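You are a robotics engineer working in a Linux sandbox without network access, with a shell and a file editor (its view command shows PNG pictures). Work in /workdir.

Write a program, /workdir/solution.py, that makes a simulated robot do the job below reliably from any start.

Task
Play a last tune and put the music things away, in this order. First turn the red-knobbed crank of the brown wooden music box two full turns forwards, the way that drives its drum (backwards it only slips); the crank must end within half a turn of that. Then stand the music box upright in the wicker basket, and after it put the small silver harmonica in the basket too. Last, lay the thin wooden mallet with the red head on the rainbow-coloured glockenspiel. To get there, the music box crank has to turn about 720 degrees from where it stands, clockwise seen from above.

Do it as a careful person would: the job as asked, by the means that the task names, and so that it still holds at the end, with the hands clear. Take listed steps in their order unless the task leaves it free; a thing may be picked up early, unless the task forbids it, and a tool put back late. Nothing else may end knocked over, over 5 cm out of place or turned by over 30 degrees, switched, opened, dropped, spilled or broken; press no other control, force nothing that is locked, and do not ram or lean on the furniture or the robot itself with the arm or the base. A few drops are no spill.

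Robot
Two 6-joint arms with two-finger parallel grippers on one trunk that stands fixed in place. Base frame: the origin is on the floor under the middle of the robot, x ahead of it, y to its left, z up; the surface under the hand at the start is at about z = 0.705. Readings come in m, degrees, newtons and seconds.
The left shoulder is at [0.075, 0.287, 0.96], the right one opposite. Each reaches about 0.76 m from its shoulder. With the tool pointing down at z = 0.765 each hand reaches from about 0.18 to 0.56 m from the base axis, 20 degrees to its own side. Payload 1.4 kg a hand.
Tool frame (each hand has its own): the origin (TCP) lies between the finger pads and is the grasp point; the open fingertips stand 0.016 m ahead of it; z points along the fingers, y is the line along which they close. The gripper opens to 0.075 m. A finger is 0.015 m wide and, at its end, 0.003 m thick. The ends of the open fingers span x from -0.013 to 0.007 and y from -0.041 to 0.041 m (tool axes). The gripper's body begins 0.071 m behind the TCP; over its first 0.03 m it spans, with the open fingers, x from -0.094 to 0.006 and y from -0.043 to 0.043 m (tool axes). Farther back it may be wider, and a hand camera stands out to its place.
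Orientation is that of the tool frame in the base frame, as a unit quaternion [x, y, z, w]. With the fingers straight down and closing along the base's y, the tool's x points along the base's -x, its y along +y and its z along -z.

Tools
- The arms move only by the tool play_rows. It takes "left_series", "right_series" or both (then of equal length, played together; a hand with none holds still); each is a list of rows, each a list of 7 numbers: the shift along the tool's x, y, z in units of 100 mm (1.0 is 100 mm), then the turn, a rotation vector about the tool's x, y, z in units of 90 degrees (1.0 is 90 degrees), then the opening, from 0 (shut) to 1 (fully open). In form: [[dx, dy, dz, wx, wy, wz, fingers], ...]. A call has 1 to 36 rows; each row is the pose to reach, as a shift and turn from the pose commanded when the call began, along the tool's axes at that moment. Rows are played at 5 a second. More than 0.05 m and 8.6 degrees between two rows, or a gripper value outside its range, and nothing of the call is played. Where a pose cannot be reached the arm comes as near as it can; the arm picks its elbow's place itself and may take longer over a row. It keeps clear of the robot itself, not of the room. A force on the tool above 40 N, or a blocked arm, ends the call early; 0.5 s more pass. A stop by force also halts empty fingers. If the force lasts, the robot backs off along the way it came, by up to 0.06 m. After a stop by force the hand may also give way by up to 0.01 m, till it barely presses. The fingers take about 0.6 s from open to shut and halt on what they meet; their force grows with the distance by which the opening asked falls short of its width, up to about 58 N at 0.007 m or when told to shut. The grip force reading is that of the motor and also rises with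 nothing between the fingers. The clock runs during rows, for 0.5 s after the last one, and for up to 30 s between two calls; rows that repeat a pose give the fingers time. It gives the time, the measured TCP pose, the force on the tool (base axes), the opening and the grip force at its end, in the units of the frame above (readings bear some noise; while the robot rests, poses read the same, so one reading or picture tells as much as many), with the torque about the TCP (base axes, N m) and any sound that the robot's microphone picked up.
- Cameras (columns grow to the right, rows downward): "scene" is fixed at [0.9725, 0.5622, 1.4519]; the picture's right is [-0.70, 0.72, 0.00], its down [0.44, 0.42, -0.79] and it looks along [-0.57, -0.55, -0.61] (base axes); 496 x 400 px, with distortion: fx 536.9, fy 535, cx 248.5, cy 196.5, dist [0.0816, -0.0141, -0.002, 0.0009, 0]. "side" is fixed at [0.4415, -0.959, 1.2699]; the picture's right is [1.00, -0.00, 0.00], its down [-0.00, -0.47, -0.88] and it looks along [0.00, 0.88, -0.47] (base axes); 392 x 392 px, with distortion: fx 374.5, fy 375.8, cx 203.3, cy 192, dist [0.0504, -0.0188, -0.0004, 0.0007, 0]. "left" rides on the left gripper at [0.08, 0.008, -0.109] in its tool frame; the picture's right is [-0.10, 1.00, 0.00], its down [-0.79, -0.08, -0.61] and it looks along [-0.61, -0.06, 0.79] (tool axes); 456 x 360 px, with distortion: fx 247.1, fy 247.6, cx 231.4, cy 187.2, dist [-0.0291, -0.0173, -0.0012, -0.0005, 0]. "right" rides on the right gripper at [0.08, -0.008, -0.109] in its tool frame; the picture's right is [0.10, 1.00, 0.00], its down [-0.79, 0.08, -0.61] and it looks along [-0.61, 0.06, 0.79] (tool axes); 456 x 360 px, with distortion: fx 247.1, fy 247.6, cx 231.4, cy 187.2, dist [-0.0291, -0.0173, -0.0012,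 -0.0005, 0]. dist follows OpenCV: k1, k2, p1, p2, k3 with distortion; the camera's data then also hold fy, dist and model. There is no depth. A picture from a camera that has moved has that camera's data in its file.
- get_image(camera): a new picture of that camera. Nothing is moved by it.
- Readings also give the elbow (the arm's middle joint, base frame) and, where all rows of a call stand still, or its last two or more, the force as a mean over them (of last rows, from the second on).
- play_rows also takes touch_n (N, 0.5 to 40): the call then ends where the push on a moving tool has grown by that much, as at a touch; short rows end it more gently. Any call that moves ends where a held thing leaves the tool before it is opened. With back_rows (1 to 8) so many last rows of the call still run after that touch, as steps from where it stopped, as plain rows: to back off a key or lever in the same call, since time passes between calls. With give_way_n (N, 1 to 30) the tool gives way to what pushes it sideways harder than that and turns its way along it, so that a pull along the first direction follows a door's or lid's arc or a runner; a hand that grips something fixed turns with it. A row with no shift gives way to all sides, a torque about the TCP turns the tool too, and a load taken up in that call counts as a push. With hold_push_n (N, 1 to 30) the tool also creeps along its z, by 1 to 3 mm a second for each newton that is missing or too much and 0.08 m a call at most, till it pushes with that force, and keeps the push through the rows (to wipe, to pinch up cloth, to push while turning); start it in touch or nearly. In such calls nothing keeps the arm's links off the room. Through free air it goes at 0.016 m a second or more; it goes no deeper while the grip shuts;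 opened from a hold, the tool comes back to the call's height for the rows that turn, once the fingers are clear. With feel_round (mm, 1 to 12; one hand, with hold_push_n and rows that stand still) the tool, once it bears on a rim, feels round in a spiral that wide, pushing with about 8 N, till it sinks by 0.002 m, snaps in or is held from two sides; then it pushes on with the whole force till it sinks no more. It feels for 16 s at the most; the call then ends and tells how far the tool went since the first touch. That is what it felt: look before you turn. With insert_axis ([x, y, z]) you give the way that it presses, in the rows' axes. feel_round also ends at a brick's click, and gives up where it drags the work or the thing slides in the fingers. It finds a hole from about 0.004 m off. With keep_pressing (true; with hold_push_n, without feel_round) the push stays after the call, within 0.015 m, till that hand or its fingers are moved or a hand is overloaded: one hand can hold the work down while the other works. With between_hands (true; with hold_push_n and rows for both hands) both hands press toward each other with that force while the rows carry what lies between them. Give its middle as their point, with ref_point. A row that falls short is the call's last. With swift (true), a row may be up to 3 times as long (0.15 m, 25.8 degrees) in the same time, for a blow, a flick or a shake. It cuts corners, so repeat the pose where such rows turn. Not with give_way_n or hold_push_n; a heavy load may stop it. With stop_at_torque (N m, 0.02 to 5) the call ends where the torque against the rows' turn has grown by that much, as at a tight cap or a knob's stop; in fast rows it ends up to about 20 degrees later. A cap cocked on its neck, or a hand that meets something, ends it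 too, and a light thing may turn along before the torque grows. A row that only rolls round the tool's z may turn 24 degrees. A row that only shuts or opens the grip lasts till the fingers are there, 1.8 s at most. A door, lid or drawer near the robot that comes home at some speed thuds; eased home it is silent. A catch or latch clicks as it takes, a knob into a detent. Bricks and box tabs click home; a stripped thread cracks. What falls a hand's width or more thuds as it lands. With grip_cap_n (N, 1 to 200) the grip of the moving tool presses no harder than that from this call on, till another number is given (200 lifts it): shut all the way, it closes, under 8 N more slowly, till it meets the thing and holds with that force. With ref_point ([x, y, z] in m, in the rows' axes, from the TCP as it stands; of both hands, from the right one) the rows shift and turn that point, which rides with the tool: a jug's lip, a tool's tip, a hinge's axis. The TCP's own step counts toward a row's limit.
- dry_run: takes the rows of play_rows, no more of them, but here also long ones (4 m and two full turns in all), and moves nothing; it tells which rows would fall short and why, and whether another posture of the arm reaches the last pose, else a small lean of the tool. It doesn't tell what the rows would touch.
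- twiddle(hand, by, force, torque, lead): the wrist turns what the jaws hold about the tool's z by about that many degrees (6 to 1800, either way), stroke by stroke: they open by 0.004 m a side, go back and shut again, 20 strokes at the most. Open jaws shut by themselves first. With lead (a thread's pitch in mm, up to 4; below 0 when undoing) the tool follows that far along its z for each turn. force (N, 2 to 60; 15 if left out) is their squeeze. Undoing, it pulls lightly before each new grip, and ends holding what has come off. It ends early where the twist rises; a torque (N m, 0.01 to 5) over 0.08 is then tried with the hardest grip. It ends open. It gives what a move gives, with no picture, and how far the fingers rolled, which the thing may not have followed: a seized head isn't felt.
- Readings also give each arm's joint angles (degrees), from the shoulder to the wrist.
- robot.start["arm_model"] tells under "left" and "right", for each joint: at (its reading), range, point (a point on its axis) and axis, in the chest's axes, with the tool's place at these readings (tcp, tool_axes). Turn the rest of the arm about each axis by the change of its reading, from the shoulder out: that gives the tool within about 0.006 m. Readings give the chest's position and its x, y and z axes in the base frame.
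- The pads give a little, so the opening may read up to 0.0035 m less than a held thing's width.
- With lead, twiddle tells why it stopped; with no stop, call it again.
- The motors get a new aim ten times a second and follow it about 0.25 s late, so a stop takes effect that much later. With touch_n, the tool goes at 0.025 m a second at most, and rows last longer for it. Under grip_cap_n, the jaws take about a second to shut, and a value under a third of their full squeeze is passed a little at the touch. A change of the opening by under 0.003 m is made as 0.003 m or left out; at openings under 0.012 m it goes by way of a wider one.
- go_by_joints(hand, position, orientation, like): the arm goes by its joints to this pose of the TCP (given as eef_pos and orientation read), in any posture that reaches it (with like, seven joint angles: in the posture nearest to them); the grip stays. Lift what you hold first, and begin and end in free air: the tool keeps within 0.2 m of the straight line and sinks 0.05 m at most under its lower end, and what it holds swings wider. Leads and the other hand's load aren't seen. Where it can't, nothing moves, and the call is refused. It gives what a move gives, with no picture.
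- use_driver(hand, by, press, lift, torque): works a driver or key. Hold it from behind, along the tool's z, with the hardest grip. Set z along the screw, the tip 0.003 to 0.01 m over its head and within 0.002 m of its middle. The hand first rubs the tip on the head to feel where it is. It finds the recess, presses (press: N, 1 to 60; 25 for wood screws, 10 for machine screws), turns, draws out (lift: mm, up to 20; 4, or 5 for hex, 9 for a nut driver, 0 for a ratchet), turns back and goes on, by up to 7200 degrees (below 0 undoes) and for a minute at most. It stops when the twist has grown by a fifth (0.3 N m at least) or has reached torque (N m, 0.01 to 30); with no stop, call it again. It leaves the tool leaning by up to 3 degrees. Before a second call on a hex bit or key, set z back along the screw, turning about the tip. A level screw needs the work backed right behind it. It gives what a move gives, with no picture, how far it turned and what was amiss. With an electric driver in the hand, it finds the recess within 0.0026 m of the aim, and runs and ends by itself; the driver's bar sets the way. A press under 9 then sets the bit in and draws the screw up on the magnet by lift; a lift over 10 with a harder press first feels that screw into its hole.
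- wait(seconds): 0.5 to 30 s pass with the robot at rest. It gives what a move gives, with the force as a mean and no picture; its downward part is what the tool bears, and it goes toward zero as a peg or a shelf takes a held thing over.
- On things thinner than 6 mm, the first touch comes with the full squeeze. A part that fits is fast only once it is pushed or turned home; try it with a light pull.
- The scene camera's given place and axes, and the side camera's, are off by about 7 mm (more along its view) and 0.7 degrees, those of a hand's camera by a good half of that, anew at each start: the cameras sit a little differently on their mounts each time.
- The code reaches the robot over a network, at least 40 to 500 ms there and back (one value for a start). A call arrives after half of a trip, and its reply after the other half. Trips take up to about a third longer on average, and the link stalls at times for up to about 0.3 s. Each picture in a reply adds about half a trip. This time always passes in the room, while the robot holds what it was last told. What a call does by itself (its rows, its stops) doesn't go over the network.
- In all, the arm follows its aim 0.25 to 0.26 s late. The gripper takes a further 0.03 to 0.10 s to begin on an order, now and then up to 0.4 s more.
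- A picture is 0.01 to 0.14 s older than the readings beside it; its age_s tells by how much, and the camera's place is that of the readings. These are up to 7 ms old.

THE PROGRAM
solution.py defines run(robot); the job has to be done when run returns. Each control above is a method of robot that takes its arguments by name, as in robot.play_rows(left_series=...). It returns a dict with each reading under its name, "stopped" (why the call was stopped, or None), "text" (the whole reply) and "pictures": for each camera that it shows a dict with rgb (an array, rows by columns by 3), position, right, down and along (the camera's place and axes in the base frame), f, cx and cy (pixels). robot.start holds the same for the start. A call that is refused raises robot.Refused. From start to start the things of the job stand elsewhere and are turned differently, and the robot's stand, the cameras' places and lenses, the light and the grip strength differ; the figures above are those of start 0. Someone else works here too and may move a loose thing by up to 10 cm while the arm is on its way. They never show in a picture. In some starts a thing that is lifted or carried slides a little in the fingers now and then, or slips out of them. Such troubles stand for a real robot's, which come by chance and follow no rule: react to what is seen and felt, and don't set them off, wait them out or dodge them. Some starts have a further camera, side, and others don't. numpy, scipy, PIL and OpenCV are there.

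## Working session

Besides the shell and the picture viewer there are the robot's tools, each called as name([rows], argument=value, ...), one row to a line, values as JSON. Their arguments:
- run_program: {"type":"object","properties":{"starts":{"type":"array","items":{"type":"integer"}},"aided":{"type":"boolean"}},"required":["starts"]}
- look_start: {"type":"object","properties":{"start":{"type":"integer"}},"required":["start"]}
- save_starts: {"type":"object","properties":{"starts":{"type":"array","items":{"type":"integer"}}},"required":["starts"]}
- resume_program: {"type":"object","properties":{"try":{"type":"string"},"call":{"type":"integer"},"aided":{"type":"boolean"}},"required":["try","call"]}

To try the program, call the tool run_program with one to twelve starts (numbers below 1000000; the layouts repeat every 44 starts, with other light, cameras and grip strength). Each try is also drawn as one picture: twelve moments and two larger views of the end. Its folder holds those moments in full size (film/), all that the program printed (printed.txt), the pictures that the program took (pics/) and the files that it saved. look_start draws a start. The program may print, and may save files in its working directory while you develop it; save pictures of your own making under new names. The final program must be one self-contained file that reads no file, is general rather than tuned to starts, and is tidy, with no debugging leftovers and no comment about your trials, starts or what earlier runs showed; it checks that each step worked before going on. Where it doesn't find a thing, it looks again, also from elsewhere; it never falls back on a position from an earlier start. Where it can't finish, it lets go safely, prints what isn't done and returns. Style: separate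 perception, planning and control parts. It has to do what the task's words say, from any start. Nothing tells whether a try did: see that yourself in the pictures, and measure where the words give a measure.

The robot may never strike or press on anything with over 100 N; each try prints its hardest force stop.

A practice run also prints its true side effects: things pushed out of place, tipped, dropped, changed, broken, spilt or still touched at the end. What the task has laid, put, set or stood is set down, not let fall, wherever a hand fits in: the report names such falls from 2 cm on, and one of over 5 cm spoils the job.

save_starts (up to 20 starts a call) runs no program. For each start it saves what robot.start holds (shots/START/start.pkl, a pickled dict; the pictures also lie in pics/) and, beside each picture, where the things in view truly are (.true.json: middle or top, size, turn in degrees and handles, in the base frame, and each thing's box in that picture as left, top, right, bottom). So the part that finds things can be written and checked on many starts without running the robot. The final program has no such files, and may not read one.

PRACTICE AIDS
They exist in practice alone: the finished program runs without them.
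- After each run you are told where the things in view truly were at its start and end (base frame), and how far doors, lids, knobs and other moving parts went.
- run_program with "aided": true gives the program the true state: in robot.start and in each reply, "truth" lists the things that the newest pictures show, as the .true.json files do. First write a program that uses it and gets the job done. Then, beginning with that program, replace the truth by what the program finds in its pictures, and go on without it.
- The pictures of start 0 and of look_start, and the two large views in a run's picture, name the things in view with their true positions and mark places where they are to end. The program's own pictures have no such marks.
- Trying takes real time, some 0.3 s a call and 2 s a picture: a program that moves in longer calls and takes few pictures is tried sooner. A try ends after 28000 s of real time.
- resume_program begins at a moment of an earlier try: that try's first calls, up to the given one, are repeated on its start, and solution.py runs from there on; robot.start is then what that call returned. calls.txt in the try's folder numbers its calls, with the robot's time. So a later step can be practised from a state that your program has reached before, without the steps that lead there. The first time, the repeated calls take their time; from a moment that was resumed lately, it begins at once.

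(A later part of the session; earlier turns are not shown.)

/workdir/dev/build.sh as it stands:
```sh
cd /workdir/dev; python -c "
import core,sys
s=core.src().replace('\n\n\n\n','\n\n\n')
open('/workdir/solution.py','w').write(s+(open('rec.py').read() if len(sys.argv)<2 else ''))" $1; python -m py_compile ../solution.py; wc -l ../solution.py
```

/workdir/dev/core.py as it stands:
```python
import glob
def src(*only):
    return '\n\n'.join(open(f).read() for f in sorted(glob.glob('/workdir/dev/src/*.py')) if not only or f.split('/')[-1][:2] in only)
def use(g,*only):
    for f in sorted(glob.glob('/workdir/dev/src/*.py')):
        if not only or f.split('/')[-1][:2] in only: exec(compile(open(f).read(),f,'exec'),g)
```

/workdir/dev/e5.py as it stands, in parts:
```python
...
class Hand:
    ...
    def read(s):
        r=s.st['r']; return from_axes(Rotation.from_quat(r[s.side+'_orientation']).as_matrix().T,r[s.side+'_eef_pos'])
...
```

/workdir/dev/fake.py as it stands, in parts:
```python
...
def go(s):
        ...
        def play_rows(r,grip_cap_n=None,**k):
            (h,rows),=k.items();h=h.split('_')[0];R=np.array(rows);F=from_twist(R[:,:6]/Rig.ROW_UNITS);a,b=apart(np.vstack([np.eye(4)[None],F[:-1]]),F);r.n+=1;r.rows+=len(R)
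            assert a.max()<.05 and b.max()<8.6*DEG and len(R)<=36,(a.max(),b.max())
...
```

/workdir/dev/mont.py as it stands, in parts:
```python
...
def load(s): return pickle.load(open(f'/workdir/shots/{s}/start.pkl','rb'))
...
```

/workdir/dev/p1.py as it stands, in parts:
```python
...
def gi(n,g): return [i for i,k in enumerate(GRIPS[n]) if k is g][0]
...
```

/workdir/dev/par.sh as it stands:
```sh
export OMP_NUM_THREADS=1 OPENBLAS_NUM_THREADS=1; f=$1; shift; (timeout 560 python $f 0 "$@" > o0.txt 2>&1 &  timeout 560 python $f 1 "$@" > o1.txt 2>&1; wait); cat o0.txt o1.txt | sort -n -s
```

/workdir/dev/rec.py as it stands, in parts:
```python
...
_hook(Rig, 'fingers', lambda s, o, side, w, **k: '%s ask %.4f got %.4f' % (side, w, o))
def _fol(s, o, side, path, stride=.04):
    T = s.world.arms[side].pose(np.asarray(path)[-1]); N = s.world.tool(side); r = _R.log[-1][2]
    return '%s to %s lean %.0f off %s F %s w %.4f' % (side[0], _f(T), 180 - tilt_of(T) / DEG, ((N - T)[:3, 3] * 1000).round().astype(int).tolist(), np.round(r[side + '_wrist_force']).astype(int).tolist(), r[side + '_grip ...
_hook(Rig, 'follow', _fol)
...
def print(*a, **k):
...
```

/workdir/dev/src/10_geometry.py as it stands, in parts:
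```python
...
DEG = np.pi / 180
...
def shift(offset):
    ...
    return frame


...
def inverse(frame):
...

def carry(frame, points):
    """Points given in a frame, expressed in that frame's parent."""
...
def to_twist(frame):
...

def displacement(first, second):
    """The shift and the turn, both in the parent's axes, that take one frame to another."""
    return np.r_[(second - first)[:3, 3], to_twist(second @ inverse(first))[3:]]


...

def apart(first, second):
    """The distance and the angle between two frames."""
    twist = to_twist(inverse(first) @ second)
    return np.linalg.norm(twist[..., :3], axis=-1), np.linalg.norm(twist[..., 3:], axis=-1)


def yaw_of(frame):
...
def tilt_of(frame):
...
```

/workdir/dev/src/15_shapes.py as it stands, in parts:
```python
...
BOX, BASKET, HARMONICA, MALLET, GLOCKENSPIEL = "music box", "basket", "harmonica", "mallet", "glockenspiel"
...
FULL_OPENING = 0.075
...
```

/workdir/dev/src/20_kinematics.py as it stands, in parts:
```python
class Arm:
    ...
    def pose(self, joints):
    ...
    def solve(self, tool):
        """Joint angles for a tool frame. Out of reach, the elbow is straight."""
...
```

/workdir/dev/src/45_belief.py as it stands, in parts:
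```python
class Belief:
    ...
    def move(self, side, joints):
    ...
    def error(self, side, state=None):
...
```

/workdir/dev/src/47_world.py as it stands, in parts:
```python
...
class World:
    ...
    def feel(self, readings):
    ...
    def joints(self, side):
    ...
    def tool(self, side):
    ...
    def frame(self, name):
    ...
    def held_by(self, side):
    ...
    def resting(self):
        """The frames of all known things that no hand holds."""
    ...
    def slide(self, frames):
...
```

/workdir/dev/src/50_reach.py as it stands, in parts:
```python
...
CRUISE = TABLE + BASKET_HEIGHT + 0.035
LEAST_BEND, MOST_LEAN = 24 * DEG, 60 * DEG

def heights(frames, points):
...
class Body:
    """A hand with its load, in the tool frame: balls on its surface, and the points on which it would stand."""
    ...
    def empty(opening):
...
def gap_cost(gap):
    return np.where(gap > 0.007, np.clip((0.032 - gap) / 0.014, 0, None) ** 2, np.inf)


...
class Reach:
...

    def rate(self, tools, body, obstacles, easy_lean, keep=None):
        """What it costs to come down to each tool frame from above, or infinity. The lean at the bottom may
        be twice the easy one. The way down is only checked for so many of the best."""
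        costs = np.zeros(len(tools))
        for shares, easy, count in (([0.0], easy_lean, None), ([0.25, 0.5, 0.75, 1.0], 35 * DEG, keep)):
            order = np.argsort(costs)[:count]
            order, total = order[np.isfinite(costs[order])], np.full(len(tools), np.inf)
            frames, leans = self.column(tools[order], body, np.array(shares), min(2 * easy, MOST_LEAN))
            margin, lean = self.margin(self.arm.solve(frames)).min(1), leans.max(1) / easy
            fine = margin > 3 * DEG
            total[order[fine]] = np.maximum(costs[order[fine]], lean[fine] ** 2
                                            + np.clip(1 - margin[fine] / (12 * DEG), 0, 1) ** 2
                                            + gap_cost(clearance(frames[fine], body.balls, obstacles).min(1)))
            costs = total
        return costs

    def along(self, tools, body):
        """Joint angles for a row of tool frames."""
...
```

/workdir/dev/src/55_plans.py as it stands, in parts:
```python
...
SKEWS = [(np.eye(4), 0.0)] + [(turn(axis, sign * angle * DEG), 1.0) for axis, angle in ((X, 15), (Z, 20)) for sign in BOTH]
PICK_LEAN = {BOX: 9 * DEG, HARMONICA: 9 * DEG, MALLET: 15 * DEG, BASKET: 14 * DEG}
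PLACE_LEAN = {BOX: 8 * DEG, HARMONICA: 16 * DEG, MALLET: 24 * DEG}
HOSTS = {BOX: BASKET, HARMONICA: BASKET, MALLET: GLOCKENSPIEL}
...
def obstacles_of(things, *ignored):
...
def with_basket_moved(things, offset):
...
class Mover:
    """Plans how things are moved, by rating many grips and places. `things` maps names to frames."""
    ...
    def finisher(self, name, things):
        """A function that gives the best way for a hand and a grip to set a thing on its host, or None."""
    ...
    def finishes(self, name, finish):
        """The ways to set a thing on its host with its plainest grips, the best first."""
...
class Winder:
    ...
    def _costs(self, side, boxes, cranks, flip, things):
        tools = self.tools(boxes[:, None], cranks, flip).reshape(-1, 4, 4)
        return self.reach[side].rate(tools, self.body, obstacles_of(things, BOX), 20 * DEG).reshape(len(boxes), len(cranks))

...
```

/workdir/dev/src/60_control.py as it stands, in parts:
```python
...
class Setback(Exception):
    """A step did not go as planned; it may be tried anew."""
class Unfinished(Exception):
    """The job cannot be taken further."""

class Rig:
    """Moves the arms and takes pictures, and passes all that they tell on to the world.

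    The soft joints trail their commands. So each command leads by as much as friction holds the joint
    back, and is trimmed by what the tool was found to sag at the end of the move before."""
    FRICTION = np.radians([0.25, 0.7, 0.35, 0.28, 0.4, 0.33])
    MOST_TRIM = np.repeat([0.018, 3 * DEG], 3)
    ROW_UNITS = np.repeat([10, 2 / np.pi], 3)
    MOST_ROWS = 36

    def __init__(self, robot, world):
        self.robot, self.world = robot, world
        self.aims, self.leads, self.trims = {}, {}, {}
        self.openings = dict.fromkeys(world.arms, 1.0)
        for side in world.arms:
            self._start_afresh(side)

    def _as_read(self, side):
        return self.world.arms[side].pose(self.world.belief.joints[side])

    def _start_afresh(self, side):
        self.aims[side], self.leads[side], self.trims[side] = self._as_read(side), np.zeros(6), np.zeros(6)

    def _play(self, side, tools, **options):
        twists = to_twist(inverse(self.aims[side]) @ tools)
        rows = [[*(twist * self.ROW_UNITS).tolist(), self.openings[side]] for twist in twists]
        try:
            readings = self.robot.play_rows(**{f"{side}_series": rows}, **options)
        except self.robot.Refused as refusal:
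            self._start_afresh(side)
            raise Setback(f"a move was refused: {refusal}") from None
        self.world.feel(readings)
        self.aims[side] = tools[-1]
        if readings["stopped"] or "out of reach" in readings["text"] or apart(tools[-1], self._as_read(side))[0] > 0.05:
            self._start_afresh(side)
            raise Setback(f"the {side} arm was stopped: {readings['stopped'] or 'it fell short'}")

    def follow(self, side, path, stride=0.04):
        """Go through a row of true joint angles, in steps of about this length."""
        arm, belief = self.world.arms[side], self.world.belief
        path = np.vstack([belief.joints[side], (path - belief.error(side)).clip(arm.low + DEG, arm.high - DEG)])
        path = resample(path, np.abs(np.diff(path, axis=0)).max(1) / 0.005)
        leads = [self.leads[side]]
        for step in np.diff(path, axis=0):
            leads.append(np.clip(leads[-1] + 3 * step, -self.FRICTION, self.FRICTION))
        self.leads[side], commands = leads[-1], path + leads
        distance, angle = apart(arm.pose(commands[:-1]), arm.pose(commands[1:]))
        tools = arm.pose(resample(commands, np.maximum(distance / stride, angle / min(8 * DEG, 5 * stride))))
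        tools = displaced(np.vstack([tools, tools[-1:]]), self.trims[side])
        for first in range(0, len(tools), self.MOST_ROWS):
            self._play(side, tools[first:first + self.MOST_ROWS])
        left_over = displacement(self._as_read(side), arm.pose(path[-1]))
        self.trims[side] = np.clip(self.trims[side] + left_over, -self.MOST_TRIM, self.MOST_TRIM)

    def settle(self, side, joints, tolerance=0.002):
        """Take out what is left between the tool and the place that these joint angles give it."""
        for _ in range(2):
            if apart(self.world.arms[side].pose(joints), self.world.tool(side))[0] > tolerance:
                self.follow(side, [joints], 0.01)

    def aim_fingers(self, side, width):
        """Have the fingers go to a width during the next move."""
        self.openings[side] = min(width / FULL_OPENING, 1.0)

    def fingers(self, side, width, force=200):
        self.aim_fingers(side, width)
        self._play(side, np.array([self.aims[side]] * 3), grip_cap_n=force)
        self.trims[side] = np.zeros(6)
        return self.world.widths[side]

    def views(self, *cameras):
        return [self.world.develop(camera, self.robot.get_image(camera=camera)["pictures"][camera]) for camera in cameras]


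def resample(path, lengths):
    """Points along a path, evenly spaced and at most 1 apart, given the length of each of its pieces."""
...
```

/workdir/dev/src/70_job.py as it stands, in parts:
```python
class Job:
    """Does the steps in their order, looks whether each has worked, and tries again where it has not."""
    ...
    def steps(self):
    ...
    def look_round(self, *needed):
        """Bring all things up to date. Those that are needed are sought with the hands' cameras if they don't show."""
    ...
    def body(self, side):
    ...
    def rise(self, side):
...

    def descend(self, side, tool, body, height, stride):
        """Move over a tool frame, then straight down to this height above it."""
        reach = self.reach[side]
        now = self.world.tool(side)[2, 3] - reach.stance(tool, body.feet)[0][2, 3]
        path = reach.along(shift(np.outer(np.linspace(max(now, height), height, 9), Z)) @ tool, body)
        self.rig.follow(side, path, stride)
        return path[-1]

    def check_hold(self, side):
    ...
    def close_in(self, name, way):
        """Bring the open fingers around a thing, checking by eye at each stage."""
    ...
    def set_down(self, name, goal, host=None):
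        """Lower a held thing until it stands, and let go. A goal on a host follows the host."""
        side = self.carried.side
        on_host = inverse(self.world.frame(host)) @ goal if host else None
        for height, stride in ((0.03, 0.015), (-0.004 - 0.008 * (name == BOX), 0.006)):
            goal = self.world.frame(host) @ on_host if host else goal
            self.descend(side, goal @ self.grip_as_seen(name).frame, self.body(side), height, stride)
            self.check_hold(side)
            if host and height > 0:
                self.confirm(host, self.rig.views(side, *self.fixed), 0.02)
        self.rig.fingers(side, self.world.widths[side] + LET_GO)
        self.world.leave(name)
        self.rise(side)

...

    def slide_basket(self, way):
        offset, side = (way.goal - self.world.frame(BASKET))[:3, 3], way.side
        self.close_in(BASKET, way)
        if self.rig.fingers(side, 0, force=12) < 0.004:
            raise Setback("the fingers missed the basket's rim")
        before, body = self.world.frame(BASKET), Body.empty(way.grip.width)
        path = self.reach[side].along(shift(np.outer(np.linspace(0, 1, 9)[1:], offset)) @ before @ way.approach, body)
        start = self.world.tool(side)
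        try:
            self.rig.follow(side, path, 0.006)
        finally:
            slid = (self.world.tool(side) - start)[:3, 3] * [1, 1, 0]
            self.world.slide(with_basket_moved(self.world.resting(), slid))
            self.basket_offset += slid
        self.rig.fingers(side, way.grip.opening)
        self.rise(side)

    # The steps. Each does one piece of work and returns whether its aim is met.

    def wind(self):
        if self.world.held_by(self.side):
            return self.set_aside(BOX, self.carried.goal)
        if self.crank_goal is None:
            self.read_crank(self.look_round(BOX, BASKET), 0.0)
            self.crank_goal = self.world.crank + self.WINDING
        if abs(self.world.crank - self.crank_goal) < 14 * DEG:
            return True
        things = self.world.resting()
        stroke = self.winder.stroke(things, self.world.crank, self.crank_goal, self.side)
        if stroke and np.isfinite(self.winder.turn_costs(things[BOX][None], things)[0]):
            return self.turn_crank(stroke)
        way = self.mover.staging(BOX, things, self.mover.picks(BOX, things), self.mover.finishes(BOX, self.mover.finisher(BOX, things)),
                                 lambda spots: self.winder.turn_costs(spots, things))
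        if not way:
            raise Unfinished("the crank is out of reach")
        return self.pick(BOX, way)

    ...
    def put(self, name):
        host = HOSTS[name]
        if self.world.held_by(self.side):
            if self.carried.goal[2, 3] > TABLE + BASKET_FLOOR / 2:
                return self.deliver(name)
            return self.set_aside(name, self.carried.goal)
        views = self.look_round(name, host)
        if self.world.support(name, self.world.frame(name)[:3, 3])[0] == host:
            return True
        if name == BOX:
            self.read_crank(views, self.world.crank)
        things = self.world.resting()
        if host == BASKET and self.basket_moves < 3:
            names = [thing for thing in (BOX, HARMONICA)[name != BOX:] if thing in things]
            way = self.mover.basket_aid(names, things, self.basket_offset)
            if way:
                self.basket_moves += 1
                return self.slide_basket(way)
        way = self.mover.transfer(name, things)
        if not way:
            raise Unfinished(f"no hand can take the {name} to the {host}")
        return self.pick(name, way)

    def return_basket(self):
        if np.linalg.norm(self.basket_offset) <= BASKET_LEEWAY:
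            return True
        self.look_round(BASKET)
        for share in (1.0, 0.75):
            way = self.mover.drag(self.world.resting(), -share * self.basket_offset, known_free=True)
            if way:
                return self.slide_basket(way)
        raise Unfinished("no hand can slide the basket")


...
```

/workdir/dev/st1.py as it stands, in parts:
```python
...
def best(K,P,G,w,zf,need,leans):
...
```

```bash
cd /workdir; python - <<'E'
p='dev/src/60_control.py'; s=open(p).read()
a=s.index('class Rig:'); b=s.index('    def views(self')
s=s[:a]+'''class Rig:
    """Moves the arms and takes pictures, and passes all that they tell on to the world.

    The soft joints trail their commands. So each command leads by as much as friction holds the joint
    back, and by as much as the joint gives under the music box (per metre of lever)."""
    FRICTION = np.radians([0.15, 0.7, 0.35, 0.2, 0.2, 0.22])
    GIVE = np.radians([0, 3.3, 3.3, 12, 13, 0])
    ROW_UNITS = np.repeat([10, 2 / np.pi], 3)
    MOST_ROWS = 36

    def __init__(self, robot, world):
        self.robot, self.world = robot, world
        self.aims = {side: self._as_read(side) for side in world.arms}
        self.leads = {side: np.zeros(6) for side in world.arms}
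        self.openings = dict.fromkeys(world.arms, 1.0)

    def _as_read(self, side, offset=0):
        return self.world.arms[side].pose(self.world.belief.joints[side] + offset)

    def _support(self, side, joints):
        """What the commands need on top for the joints to bear their load."""
        if self.world.held_by(side) != BOX:
            return np.zeros_like(joints)
        middle = carry(inverse(self.world.tool(side)) @ self.world.frame(BOX), [0.035 * Z])
        nudged = heights(self.world.arms[side].pose(joints[..., None, :] + 1e-4 * np.eye(7, 6, -1)), middle)[..., 0]
        return self.GIVE * (nudged[..., 1:] - nudged[..., :1]) / 1e-4

    def _play(self, side, tools, **options):
        """Command a row of tool frames. Returns whether all were within reach."""
        twists = to_twist(inverse(self.aims[side]) @ tools)
        rows = [[*(twist * self.ROW_UNITS).tolist(), self.openings[side]] for twist in twists]
        try:
            readings = self.robot.play_rows(**{f"{side}_series": rows}, **options)
        except self.robot.Refused as refusal:
            self.aims[side] = self._as_read(side)
            raise Setback(f"a move was refused: {refusal}") from None
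        self.world.feel(readings)
        if readings["stopped"]:
            self.aims[side], self.leads[side] = self._as_read(side), np.zeros(6)
            raise Setback(f"the {side} arm was {readings['stopped']}")
        reached = "out of reach" not in readings["text"] and apart(tools[-1], self._as_read(side))[0] < 0.06
        offset = self.leads[side] + self._support(side, self.world.belief.joints[side])
        self.aims[side] = tools[-1] if reached else self._as_read(side, offset)
        return reached

    def follow(self, side, path, stride=0.04, unload=False, extra=0):
        """Go through a row of true joint angles, in steps of about this length. When unloading, the weight of a
        held thing is by and by left to what it stands on."""
        arm, belief = self.world.arms[side], self.world.belief
        path = np.vstack([belief.joints[side], (path - belief.error(side)).clip(arm.low + DEG, arm.high - DEG)])
        path = resample(path, np.abs(np.diff(path, axis=0)).max(1) / 0.005)
        leads = [self.leads[side]]
        for step in np.diff(path, axis=0):
            leads.append(np.clip(leads[-1] + 3 * step, -self.FRICTION, self.FRICTION))
        self.leads[side] = leads[-1]
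        progress = np.linspace(0, 1, len(path))[:, None]
        commands = path + leads + (1 - unload * progress) * self._support(side, path) + progress * extra
        commands[0] = arm.solve(self.aims[side])
        distance, angle = apart(arm.pose(commands[:-1]), arm.pose(commands[1:]))
        commands = resample(commands, np.maximum(distance / stride, angle / min(8 * DEG, 5 * stride)))
        tools = arm.pose(np.vstack([commands[1:], commands[-1]]))
        for first in range(0, len(tools), self.MOST_ROWS):
            if not self._play(side, tools[first:first + self.MOST_ROWS]):
                if apart(arm.pose(path[-1]), self._as_read(side))[0] > 0.01:
                    raise Setback(f"the {side} arm fell short")
                break

    def settle(self, side, joints):
        """Take out what is left between the tool and the place that these joint angles give it."""
        extra = 0
        for _ in range(2):
            if apart(self.world.arms[side].pose(joints), self.world.tool(side))[0] > 0.003:
                self.follow(side, [joints], 0.01, extra=extra)
            extra = np.clip(joints - self.world.joints(side), -3 * DEG, 3 * DEG)

    def aim_fingers(self, side, width):
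        """Have the fingers go to a width during the next move."""
        self.openings[side] = min(width / FULL_OPENING, 1.0)

    def fingers(self, side, width, force=200):
        self.aim_fingers(side, width)
        self._play(side, np.array([self.aims[side]] * 3), grip_cap_n=force)
        return self.world.widths[side]

'''+s[b:]
open(p,'w').write(s)
p='dev/src/10_geometry.py'; s=open(p).read()
a=s.index('def displacement('); b=s.index('def apart(')
s=s[:a]+s[b:]
open(p,'w').write(s)

p='dev/src/50_reach.py'; s=open(p).read()
s=s.replace('LEAST_BEND, MOST_LEAN = 24 * DEG','LEAST_BEND, MOST_LEAN = 33 * DEG')
s=s.replace('''    def rate(self, tools, body, obstacles, easy_lean, keep=None):
        """What it costs to come down to each tool frame from above, or infinity. The lean at the bottom may
        be twice the easy one. The way down is only checked for so many of the best."""
        costs = np.zeros(len(tools))
        for shares, easy, count in (([0.0], easy_lean, None), ([0.25, 0.5, 0.75, 1.0], 35 * DEG, keep)):''','''    def rate(self, tools, body, obstacles, lean_limits, keep=None):
        """What it costs to come down to each tool frame from above, or infinity, given the easy and the greatest
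        lean at the bottom. The way down is only checked for so many of the best."""
        costs = np.zeros(len(tools))
        for shares, (easy, most), count in (([0.0], lean_limits, None), ([0.25, 0.5, 0.75, 1.0], (35 * DEG, MOST_LEAN), keep)):''')
s=s.replace('np.array(shares), min(2 * easy, MOST_LEAN))','np.array(shares), most)')
open(p,'w').write(s)

p='dev/src/55_plans.py'; s=open(p).read()
s=s.replace('''PICK_LEAN = {BOX: 9 * DEG, HARMONICA: 9 * DEG, MALLET: 15 * DEG, BASKET: 14 * DEG}
PLACE_LEAN = {BOX: 8 * DEG, HARMONICA: 16 * DEG, MALLET: 24 * DEG}''','''# By how much the hand may lean away from a grip to reach it: with ease, and at the most.
PICK_LEAN = {BOX: np.radians([9, 24]), HARMONICA: np.radians([9, 22]), MALLET: np.radians([15, 34]), BASKET: np.radians([14, 32])}
PLACE_LEAN = {BOX: np.radians([8, 18]), HARMONICA: np.radians([16, 34]), MALLET: np.radians([24, 50])}''')
s=s.replace("obstacles_of(things, BOX), 20 * DEG)","obstacles_of(things, BOX), np.radians([20, 42]))")
open(p,'w').write(s)

p='dev/src/70_job.py'; s=open(p).read()
s=s.replace('''    def descend(self, side, tool, body, height, stride):''','''    def descend(self, side, tool, body, height, stride, unload=False):''')
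s=s.replace('''        self.rig.follow(side, path, stride)
        return path[-1]
''','''        self.rig.follow(side, path, stride, unload)
''')
s=s.replace('''((0.03, 0.015), (-0.004 - 0.008 * (name == BOX), 0.006))''','''((0.03, 0.015), (-0.005, 0.006))''')
s=s.replace('''self.body(side), height, stride)
            self.check_hold(side)''','''self.body(side), height, stride, height < 0)
            self.check_hold(side)''')
a=s.index('    def slide_basket('); b=s.index('    # The steps.')
s=s[:a]+'''    def slide_basket(self, way):
        """Draw the basket along by its rim, and keep count of how far that has taken it from its place."""
        offset, side = (way.goal - self.world.frame(BASKET))[:3, 3], way.side
        self.close_in(BASKET, way)
        if self.rig.fingers(side, 0, force=12) < 0.004:
            raise Setback("the fingers missed the basket's rim")
        before, start = self.world.frame(BASKET), self.world.tool(side)
        tools = shift(np.outer(np.linspace(0, 1, 9)[1:], offset)) @ before @ way.approach
        path = self.reach[side].along(tools, Body.empty(way.grip.width))
        try:
            self.rig.follow(side, path, 0.006)
            self.rig.settle(side, path[-1])
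        finally:
            slid = (self.world.tool(side) - start)[:3, 3] * [1, 1, 0]
            self.world.slide(with_basket_moved(self.world.resting(), slid))
            self.basket_offset += slid
        self.rig.fingers(side, way.grip.opening)
        self.rise(side)
        self.look_round(BASKET)
        slipped = (self.world.frame(BASKET) - before)[:3, 3] * [1, 1, 0] - slid
        if np.linalg.norm(slipped) < np.linalg.norm(slid) + 0.01:
            self.basket_offset += slipped

'''+s[b:]
s=s.replace('raise Unfinished("the crank is out of reach")','raise Setback("the crank is out of reach")')
s=s.replace('''raise Unfinished(f"no hand can take''','''raise Setback(f"no hand can take''')
s=s.replace('raise Unfinished("no hand can slide','raise Setback("no hand can slide')
s=s.replace('''                self.basket_moves += 1
                return self.slide_basket(way)''','''                return self.slide_basket(way)''')
s=s.replace('''        before, start = self.world.frame(BASKET), self.world.tool(side)
''','''        self.basket_moves += 1
        before, start = self.world.frame(BASKET), self.world.tool(side)
''')
open(p,'w').write(s)
p='dev/rec.py'; s=open(p).read()
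s=s.replace("def _fol(s, o, side, path, stride=.04):","def _fol(s, o, side, path, *a, **k):").replace("'%s to %s lean %.0f off","'%s to %s lean %.0f el %.0f off").replace("180 - tilt_of(T) / DEG, ((N","180 - tilt_of(T) / DEG, r[side + '_joint angles'][3], ((N")
open(p,'w').write(s)
E
cd dev; bash build.sh; (timeout 3000 python fake.py 0 > f0.txt 2>&1 &) ; (timeout 3000 python fake.py 1 > f1.txt 2>&1 &); sleep 420; cat f0.txt f1.txt | sort -n -s | sed -E 's/ [lr]-[0-9]+/ ./g' | cut -c1-170
```

```text
1873 ../solution.py
0 . . . . . bask l43:0.0 musi l0:2.3 harm l22:5.0 bask l43:0.0 mall r1:0.0 calls 85 rows 839 28s
Not done: putting the harmonica in the basket, sliding the basket back to its place, laying the mallet on the glockenspiel (it did not work out).
1 musi r3:35.5 . . . . bask l53:0.7 musi l3:7.3 harm l3:2.5 bask l53:0.8 mall r0:0.5 calls 93 rows 974 20s
2 . . . . musi l0:2.4 harm l26:5.3 mall r1:0.1 calls 58 rows 680 21s
3 . . . . . musi l4:5.1 harm l3:0.9 mall r0:0.0 calls 63 rows 735 14s
4 . . . . . musi l0:3.8 harm l4:2.7 mall r0:0.0 calls 64 rows 753 18s
5 . . . . . bask l58:0.0 musi l1:4.0 harm l4:2.4 mall r0:0.0 calls 75 rows 805 25s
6 . . . . . musi l1:2.2 harm l5:1.1 mall r1:0.0 calls 63 rows 706 7s
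7 . . . . . musi r4:4.9 musi l0:2.0 harm l31:4.0 mall r21:0.8 calls 75 rows 803 14s
8 . . . . bask l58:0.1 musi r0:3.5 musi l0:1.0 harm l0:0.5 bask l58:0.0 mall r1:0.1 calls 97 rows 1009 24s
9 . . . . . bask l58:0.4 musi r4:7.1 musi l4:4.2 harm l12:2.1 bask l54:1.9 mall r0:0.0 calls 99 rows 995 29s
10 . . . . bask l26:0.0 musi l7:6.1 harm l0:0.7 bask l26:0.0 mall r1:0.3 calls 82 rows 806 20s
11 . . . . . musi r0:3.5 musi l4:1.0 harm l0:0.1 mall r1:0.0 calls 75 rows 752 11s
12 . . . . . musi l4:4.4 bask l38:0.0 harm l28:1.6 bask l36:0.0 mall r4:0.1 calls 85 rows 883 28s
13 . . . . . bask l26:0.1 musi l4:1.1 harm l3:1.5 bask l26:0.0 mall r1:1.0 calls 83 rows 790 12s
14 . . . . . musi l7:5.9 harm l12:2.2 mall r0:0.0 calls 63 rows 753 15s
15 . . . . . bask l38:0.0 musi l0:2.4 harm l11:7.0 harm l20:1.9 bask l40:0.0 mall r13:0.3 calls 91 rows 955 22s
16 . . . . . musi r4:5.5 musi l4:2.6 harm l17:2.8 mall r0:0.0 calls 75 rows 763 30s
17 . . . . . musi l0:1.3 harm l1:0.6 mall r0:1.0 calls 62 rows 699 5s
18 . . . . musi l0:1.2 harm l2:1.9 mall l5:0.2 calls 59 rows 655 5s
19 . . . . . musi l1:1.7 harm l4:3.2 mall r21:2.8 calls 63 rows 698 7s
20 . . . . . musi l7:3.4 harm l9:0.4 mall r6:0.4 calls 63 rows 690 6s
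21 . . . . . bask l26:0.1 musi l7:4.1 harm l6:0.4 bask l26:0.1 mall r0:0.0 calls 85 rows 869 20s
22 . . . . . musi l4:5.0 harm l0:0.4 mall r0:0.0 calls 63 rows 741 14s
23 . . . . . musi r3:6.9 musi l0:2.7 harm l20:1.9 mall r0:0.4 calls 75 rows 851 33s
24 . . . . . bask l11:0.0 musi r2:8.6 musi l3:5.1 harm l3:2.2 mall r1:0.3 calls 87 rows 1019 30s
25 . . . . . musi r4:3.0 harm l17:3.0 mall r3:1.5 calls 61 rows 693 10s
26 . . . . . musi l0:5.9 harm l30:2.1 mall r21:2.6 calls 65 rows 769 17s
27 . . . . . musi r4:7.5 musi l3:4.6 harm l2:2.9 harm l2:2.9 harm l2:2.9 harm l2:2.9 harm l2:2.9 harm l2:2.9 calls 126 rows 1355 73s
28 . . . . . musi l4:1.6 harm l9:0.7 mall r0:0.0 calls 63 rows 698 7s
29 . . . . . musi l4:2.6 harm l21:2.6 mall r0:0.0 calls 63 rows 717 16s
30 . . . . musi l3:5.3 harm l16:4.6 harm l12:1.9 mall r1:0.0 calls 72 rows 788 26s
31 . . . . . musi l4:5.4 harm l21:3.4 mall r0:0.0 calls 63 rows 718 33s
32 . . . . . bask l24:0.1 musi l0:1.1 harm l0:0.5 bask l24:0.1 mall r1:0.0 calls 85 rows 826 22s
33 . . . . . musi l4:4.3 harm l28:3.7 mall r0:0.0 calls 62 rows 681 25s
34 . . . . . musi l4:4.4 harm l12:2.2 mall r0:0.1 calls 63 rows 720 27s
35 . . . . musi l4:3.0 harm l20:2.5 mall r0:0.0 calls 59 rows 703 27s
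36 . . . . . musi r4:4.8 musi l4:1.9 harm l4:0.9 mall r1:0.0 calls 75 rows 770 12s
37 . . . . . musi l0:1.8 harm l39:2.5 mall l5:0.4 calls 62 rows 698 8s
38 . . . . bask l65:0.1 musi l4:3.1 harm l2:0.8 bask l64:0.1 mall r0:0.1 calls 81 rows 817 24s
```

```bash
cd /workdir/dev; sleep 45; cat f0.txt f1.txt | sort -n -s | sed -E 's/ [lr]-[0-9]+/ ./g' | cut -c1-170 | tail -5; cat > t1.py <<'E'
import sys; sys.argv=['x','0','27']
src=open('fake.py').read().split('for s in ([int')[0]; exec(src)
f=lambda F:'(%.3f %.3f %.3f %.0f)' % (*F[:3, 3], yaw_of(F) / DEG)
tr=Mover.transfer
def t(s,n,th):
    w=tr(s,n,th);print(n,f(th[n]),'->',w and (w.side,gi(n,w.grip),round(w.cost,1),f(w.goal)),'basket',f(th[BASKET]),'box',f(th[BOX]))
    if n==HARMONICA: print('  fin',[(v.side,gi(n,v.grip),round(v.cost,1)) for v in s.finishes(n,s.finisher(n,th))[:6]]);t.k+=1;assert t.k<3
    return w
t.k=0;Mover.transfer=t
sa=Job.set_aside
def g(s,n,spot=None): print(' aside',n,spot is not None);return sa(s,n,spot)
Job.set_aside=g
go(27)
E
python t1.py 2>&1 | grep -v "^  File\|^    "
```

```text
38 . . . . bask l65:0.1 musi l4:3.1 harm l2:0.8 bask l64:0.1 mall r0:0.1 calls 81 rows 817 24s
39 . . . . . musi l0:2.1 harm l15:2.5 mall r1:0.0 calls 62 rows 668 6s
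40 . . . . . bask l0:1.9 musi r2:10.3 musi l3:7.2 harm l9:4.2 harm l3:2.9 bask l0:2.8 mall r1:0.2 calls 113 rows 1204 52s
41 . . . . musi r0:6.4 musi l4:3.9 harm l28:3.6 mall r0:0.0 calls 71 rows 772 45s
42 . . . . musi l3:3.9 harm l12:2.0 mall r22:0.5 calls 59 rows 718 15s
music box (0.484 -0.237 0.705 136) -> ('right', 4, np.float64(7.5), '(0.413 -0.171 0.705 -74)') basket (0.649 0.097 0.705 24) box (0.484 -0.237 0.705 136)
 aside music box True
music box (0.408 -0.171 0.705 -74) -> ('left', 3, np.float64(4.6), '(0.684 0.130 0.713 24)') basket (0.649 0.097 0.705 24) box (0.408 -0.171 0.705 -74)
harmonica (0.357 0.095 0.705 -62) -> ('left', 2, np.float64(2.9), '(0.566 0.025 0.713 84)') basket (0.649 0.097 0.705 24) box (0.684 0.128 0.713 24)
  fin [('left', 2, np.float64(2.8)), ('left', 3, np.float64(2.8)), ('left', 6, np.float64(3.5)), ('left', 9, np.float64(3.5)), ('left', 7, np.float64(5.5)), ('left', 8, np.float64(5.5))]
 aside harmonica False
harmonica (0.342 0.067 0.705 -74) -> ('left', 2, np.float64(2.9), '(0.566 0.025 0.713 84)') basket (0.649 0.097 0.705 24) box (0.684 0.128 0.713 24)
  fin [('left', 2, np.float64(2.8)), ('left', 3, np.float64(2.8)), ('left', 6, np.float64(3.5)), ('left', 9, np.float64(3.5)), ('left', 7, np.float64(5.5)), ('left', 8, np.float64(5.5))]
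 aside harmonica False
harmonica (0.342 0.067 0.705 -74) -> ('left', 2, np.float64(2.9), '(0.566 0.025 0.713 84)') basket (0.649 0.097 0.705 24) box (0.684 0.128 0.713 24)
  fin [('left', 2, np.float64(2.8)), ('left', 3, np.float64(2.8)), ('left', 6, np.float64(3.5)), ('left', 9, np.float64(3.5)), ('left', 7, np.float64(5.5)), ('left', 8, np.float64(5.5))]
Traceback (most recent call last):
AssertionError
```

```bash
cd /workdir; python - <<'E'
p='dev/src/50_reach.py'; s=open(p).read()
s=s.replace('''    return np.where(gap > 0.007, np.clip((0.032 - gap) / 0.014, 0, None) ** 2, np.inf)''','''    cost = np.clip((0.032 - gap) / 0.014, 0, None) ** 2 + np.clip((0.01 - gap) / 0.0015, 0, None)
    return np.where(gap > 0.002, cost, np.inf)''')
open(p,'w').write(s)
E
cd dev; bash build.sh;  bash par.sh fake.py 27 43 | cut -c1-200
```

```text
1874 ../solution.py
27 r-42 r-228 r-395 r-586 r-720 musi r4:8.4 musi l3:5.5 harm l12:2.3 mall r0:0.0 calls 75 rows 847 29s
43 r-167 r-335 r-526 r-697 r-720 bask l1:0.1 musi r2:6.2 musi l4:3.3 harm l21:3.2 bask l70:1.2 mall r0:0.1 calls 100 rows 1011 21s
```

run_program(starts=[40,27,0,24,10,30], aided=true)

```text
start 40: the program ran to its end; ended at 371 s after 165 calls; force stops 0; side effects: none; picture: runs/012_start40/film.png
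truly, at the start (base frame, m): music box crank middle [0.599, -0.062, 0.812], turned to -0.0 degrees (shut 0.0, open 360.0); music box middle [0.61, -0.12, 0.744], turned 90.0 degrees; basket top [0.796, 0.203, 0.713], turned -176.0 degrees; harmonica middle [0.513, 0.059, 0.715], turned 140.0 degrees; wicker basket middle [0.796, 0.203, 0.77], turned -176.0 degrees; glockenspiel mallet middle [0.408, -0.275, 0.713], turned -167.0 degrees; toy glockenspiel middle [0.63, -0.34, 0.718], turned -90.0 degrees; music box drum middle [0.599, -0.127, 0.769], turned to 0.0 degrees (shut 0.0, open 360.0)
truly, at the end (base frame, m): music box crank middle [0.807, 0.181, 0.82], turned to 730.3 degrees (shut 0.0, open 360.0); music box middle [0.752, 0.202, 0.752], turned -27.0 degrees; harmonica middle [0.513, 0.059, 0.715], turned 140.0 degrees; wicker basket middle [0.78, 0.205, 0.77], turned -176.0 degrees; glockenspiel mallet middle [0.408, -0.275, 0.713], turned -167.0 degrees; toy glockenspiel middle [0.63, -0.34, 0.718], turned -90.0 degrees
truly, parts that move: music box crank turns from 0 (shut) to 360 (open) degrees: -0 at the start, -0 to 730.3 on the way, 730.3 at the end; music box drum turns from 0 (shut) to 360 (open) degrees: 0 at the start, 0 to 40.7 on the way, 40.7 at the end; left birch drawer slides from 0 (shut) to 304 (open) mm: 0 at the start, 0 to 0 on the way, 0 at the end; shape sorter lid turns from 0 (shut) to 115 (open) degrees: -0 at the start, -0 to -0 on the way, -0 at the end
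Trying again: no hand can take the harmonica to the basket.
Trying again: no hand can take the harmonica to the basket.
Trying again: no hand can take the harmonica to the basket.
Trying again: no hand can take the harmonica to the basket.
Trying again: no hand can take the harmonica to the basket.
Trying again: no hand can take the harmonica to the basket.
Trying again: no hand can take the harmonica to the basket.
Trying again: no hand can take the harmonica to the basket.
Trying again: no hand can take the harmonica to the basket.
Trying again: no hand can take the harmonica to the basket.
Trying again: no hand can take the harmonica to the basket.
Trying again: no hand can take the harmonica to the basket.
Not done: putting the harmonica in the basket, sliding the basket back to its place, laying the mallet on the glockenspiel (no hand can take the harmonica to the basket).

start 27: the program ran to its end; ended at 463 s after 227 calls; force stops 0; side effects: none; picture: runs/012_start27/film.png
truly, at the start (base frame, m): music box crank middle [0.434, -0.205, 0.812], turned to -0.0 degrees (shut 0.0, open 360.0); music box middle [0.484, -0.237, 0.744], turned 136.0 degrees; basket top [0.649, 0.097, 0.713], turned 24.0 degrees; harmonica middle [0.357, 0.095, 0.715], turned -62.0 degrees; wicker basket middle [0.649, 0.097, 0.77], turned 24.0 degrees; glockenspiel mallet middle [0.302, -0.318, 0.713], turned 73.0 degrees; toy glockenspiel middle [0.486, -0.503, 0.718], turned 74.0 degrees; music box drum middle [0.481, -0.25, 0.769], turned to 0.0 degrees (shut 0.0, open 360.0); blue stacking ring middle [0.635, -0.256, 0.714], turned -90.0 degrees
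truly, at the end (base frame, m): music box crank middle [0.723, 0.135, 0.82], turned to 735.4 degrees (shut 0.0, open 360.0); music box middle [0.67, 0.115, 0.752], turned 18.0 degrees; harmonica middle [0.535, 0.07, 0.723], turned -54.0 degrees; wicker basket middle [0.647, 0.09, 0.77], turned 21.0 degrees; glockenspiel mallet middle [0.48, -0.519, 0.738], turned 74.0 degrees; toy glockenspiel middle [0.486, -0.503, 0.718], turned 74.0 degrees
truly, parts that move: music box crank turns from 0 (shut) to 360 (open) degrees: -0 at the start, -0 to 737.4 on the way, 735.4 at the end; music box drum turns from 0 (shut) to 360 (open) degrees: 0 at the start, 0 to 41 on the way, 41 at the end; middle birch drawer slides from 0 (shut) to 304 (open) mm: 0 at the start, 0 to 0 on the way, 0 at the end; left birch drawer slides from 0 (shut) to 304 (open) mm: 0 at the start, 0 to 0 on the way, 0 at the end; shape sorter lid turns from 0 (shut) to 115 (open) degrees: -0 at the start, -0 to -0 on the way, -0 at the end

start 0: the program ran to its end; ended at 298 s after 165 calls; force stops 0; side effects: none; picture: runs/012_start0/film.png
truly, at the start (base frame, m): music box crank middle [0.365, -0.095, 0.812], turned to -0.0 degrees (shut 0.0, open 360.0); music box middle [0.341, -0.149, 0.744], turned 56.0 degrees; basket top [0.569, 0.172, 0.713], turned 49.0 degrees; harmonica middle [0.26, 0.149, 0.715], turned -14.0 degrees; wicker basket middle [0.569, 0.172, 0.77], turned 49.0 degrees; glockenspiel mallet middle [0.318, -0.415, 0.713], turned 100.0 degrees; toy glockenspiel middle [0.46, -0.384, 0.718], turned -90.0 degrees; music box drum middle [0.328, -0.149, 0.769], turned to 0.0 degrees (shut 0.0, open 360.0); blue stacking ring middle [0.585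, -0.214, 0.714], turned -90.0 degrees; blue cylinder block middle [0.608, -0.337, 0.724], turned -73.0 degrees; red cube block middle [0.63, -0.284, 0.721], turned -90.0 degrees
truly, at the end (base frame, m): music box crank middle [0.569, 0.072, 0.82], turned to 706.9 degrees (shut 0.0, open 360.0); music box middle [0.514, 0.098, 0.752], turned -42.0 degrees; basket top [0.582, 0.143, 0.713], turned 49.0 degrees; harmonica middle [0.583, 0.198, 0.723], turned 48.0 degrees; wicker basket middle [0.582, 0.143, 0.77], turned 49.0 degrees; glockenspiel mallet middle [0.451, -0.366, 0.738], turned -91.0 degrees; toy glockenspiel middle [0.46, -0.384, 0.718], turned -90.0 degrees
truly, parts that move: music box crank turns from 0 (shut) to 360 (open) degrees: -0 at the start, -0 to 710.7 on the way, 706.9 at the end; music box drum turns from 0 (shut) to 360 (open) degrees: 0 at the start, 0 to 39.6 on the way, 39.6 at the end; left birch drawer slides from 0 (shut) to 304 (open) mm: 0 at the start, 0 to 0 on the way, 0 at the end; middle birch drawer slides from 0 (shut) to 304 (open) mm: 0 at the start, 0 to 0 on the way, 0 at the end; shape sorter lid turns from 0 (shut) to 115 (open) degrees: -0 at the start, -0 to -0 on the way, -0 at the end
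Trying again: the left arm was stopped in row 10 (left hand): the held thing left the tool; the commanded pose is now the measured one.
Trying again: the harmonica left the fingers.

start 24: the program ran to its end; ended at 402 s after 206 calls; force stops 0; side effects: none; picture: runs/012_start24/film.png
truly, at the start (base frame, m): music box crank middle [0.611, -0.062, 0.812], turned to -0.0 degrees (shut 0.0, open 360.0); music box middle [0.622, -0.12, 0.744], turned 90.0 degrees; basket top [0.739, 0.238, 0.713], turned 167.0 degrees; harmonica middle [0.425, 0.205, 0.715], turned 58.0 degrees; wicker basket middle [0.739, 0.238, 0.77], turned 167.0 degrees; glockenspiel mallet middle [0.455, -0.428, 0.713], turned 117.0 degrees; toy glockenspiel middle [0.642, -0.34, 0.718], turned -90.0 degrees
truly, at the end (base frame, m): music box crank middle [0.828, 0.194, 0.82], turned to 723.6 degrees (shut 0.0, open 360.0); music box middle [0.769, 0.2, 0.752], turned -15.0 degrees; basket top [0.75, 0.231, 0.713], turned 167.0 degrees; harmonica middle [0.665, 0.256, 0.723], turned -101.0 degrees; wicker basket middle [0.75, 0.231, 0.77], turned 167.0 degrees; glockenspiel mallet middle [0.649, -0.319, 0.738], turned -89.0 degrees; toy glockenspiel middle [0.642, -0.34, 0.718], turned -90.0 degrees
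truly, parts that move: music box crank turns from 0 (shut) to 360 (open) degrees: -0 at the start, -0.4 to 725.1 on the way, 723.6 at the end; music box drum turns from 0 (shut) to 360 (open) degrees: 0 at the start, 0 to 40.3 on the way, 40.3 at the end; left birch drawer slides from 0 (shut) to 304 (open) mm: 0 at the start, 0 to 0 on the way, 0 at the end; shape sorter lid turns from 0 (shut) to 115 (open) degrees: -0 at the start, -0 to -0 on the way, -0 at the end; top grey drawer slides from 0 (shut) to 296 (open) mm: 0 at the start, 0 to 0 on the way, 0 at the end; small spray bottle trigger turns from 0 (shut) to 20 (open) degrees: -0 at the start, -0 to -0 on the way, -0 at the end

start 10: the program ran to its end; ended at 425 s after 270 calls; force stops 0; side effects: none; picture: runs/012_start10/film.png
truly, at the start (base frame, m): music box crank middle [0.609, 0.038, 0.812], turned to -0.0 degrees (shut 0.0, open 360.0); music box middle [0.62, -0.02, 0.744], turned 90.0 degrees; basket top [0.686, 0.371, 0.713], turned 96.0 degrees; harmonica middle [0.35, 0.222, 0.715], turned -68.0 degrees; wicker basket middle [0.686, 0.371, 0.77], turned 96.0 degrees; glockenspiel mallet middle [0.418, -0.268, 0.713], turned 130.0 degrees; toy glockenspiel middle [0.64, -0.24, 0.718], turned -90.0 degrees; music box drum middle [0.609, -0.027, 0.769], turned to 0.0 degrees (shut 0.0, open 360.0); left birch drawer middle [0.381, 0.144, 0.591], slid to 0.0 (shut 0.0, open 0.304)
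truly, at the end (base frame, m): music box crank middle [0.725, 0.35, 0.82], turned to 685.6 degrees (shut 0.0, open 360.0); music box middle [0.686, 0.304, 0.752], turned 23.0 degrees; basket top [0.684, 0.374, 0.713], turned 96.0 degrees; harmonica middle [0.662, 0.434, 0.723], turned 97.0 degrees; wicker basket middle [0.684, 0.374, 0.77], turned 96.0 degrees; glockenspiel mallet middle [0.643, -0.258, 0.738], turned 90.0 degrees; toy glockenspiel middle [0.64, -0.24, 0.718], turned -90.0 degrees
truly, parts that move: music box crank turns from 0 (shut) to 360 (open) degrees: -0 at the start, -0 to 747.6 on the way, 685.6 at the end; music box drum turns from 0 (shut) to 360 (open) degrees: 0 at the start, 0 to 46.2 on the way, 46.2 at the end; left birch drawer slides from 0 (shut) to 304 (open) mm: 0 at the start, 0 to 0 on the way, 0 at the end; shape sorter lid turns from 0 (shut) to 115 (open) degrees: -0 at the start, -0 to -0 on the way, -0 at the end
Trying again: the right arm was stopped in row 10 (right hand): the held thing left the tool; the commanded pose is now the measured one.
Trying again: the music box left the fingers.
Trying again: the music box is not where it was.
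Trying again: the knob is not where it was.
Trying again: the fingers did not shut on the music box as they should.
Trying again: the fingers did not shut on the music box as they should.

start 30: the program ran to its end; ended at 283 s after 166 calls; force stops 0; side effects: none; picture: runs/012_start30/film.png
truly, at the start (base frame, m): music box crank middle [0.533, -0.252, 0.812], turned to -0.0 degrees (shut 0.0, open 360.0); music box middle [0.501, -0.202, 0.744], turned -68.0 degrees; basket top [0.611, 0.114, 0.713], turned -3.0 degrees; harmonica middle [0.349, 0.099, 0.715], turned -38.0 degrees; wicker basket middle [0.611, 0.114, 0.77], turned -3.0 degrees; glockenspiel mallet middle [0.358, -0.199, 0.713], turned -117.0 degrees; toy glockenspiel middle [0.521, -0.436, 0.718], turned -114.0 degrees; music box drum middle [0.508, -0.191, 0.769], turned to 0.0 degrees (shut 0.0, open 360.0)
truly, at the end (base frame, m): music box crank middle [0.715, 0.131, 0.82], turned to 724.7 degrees (shut 0.0, open 360.0); music box middle [0.656, 0.126, 0.752], turned -3.0 degrees; harmonica middle [0.52, 0.119, 0.723], turned 86.0 degrees; wicker basket middle [0.611, 0.114, 0.77], turned -3.0 degrees; glockenspiel mallet middle [0.528, -0.419, 0.738], turned -114.0 degrees; toy glockenspiel middle [0.521, -0.436, 0.718], turned -114.0 degrees
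truly, parts that move: music box crank turns from 0 (shut) to 360 (open) degrees: -0 at the start, -0 to 725.6 on the way, 724.7 at the end; music box drum turns from 0 (shut) to 360 (open) degrees: 0 at the start, 0 to 40.3 on the way, 40.3 at the end; middle birch drawer slides from 0 (shut) to 304 (open) mm: 0 at the start, 0 to 0 on the way, 0 at the end; shape sorter lid turns from 0 (shut) to 115 (open) degrees: -0 at the start, -0 to -0 on the way, -0 at the end; left birch drawer slides from 0 (shut) to 304 (open) mm: 0 at the start, 0 to 0 on the way, 0 at the end
Trying again: the harmonica is not where it was.
```

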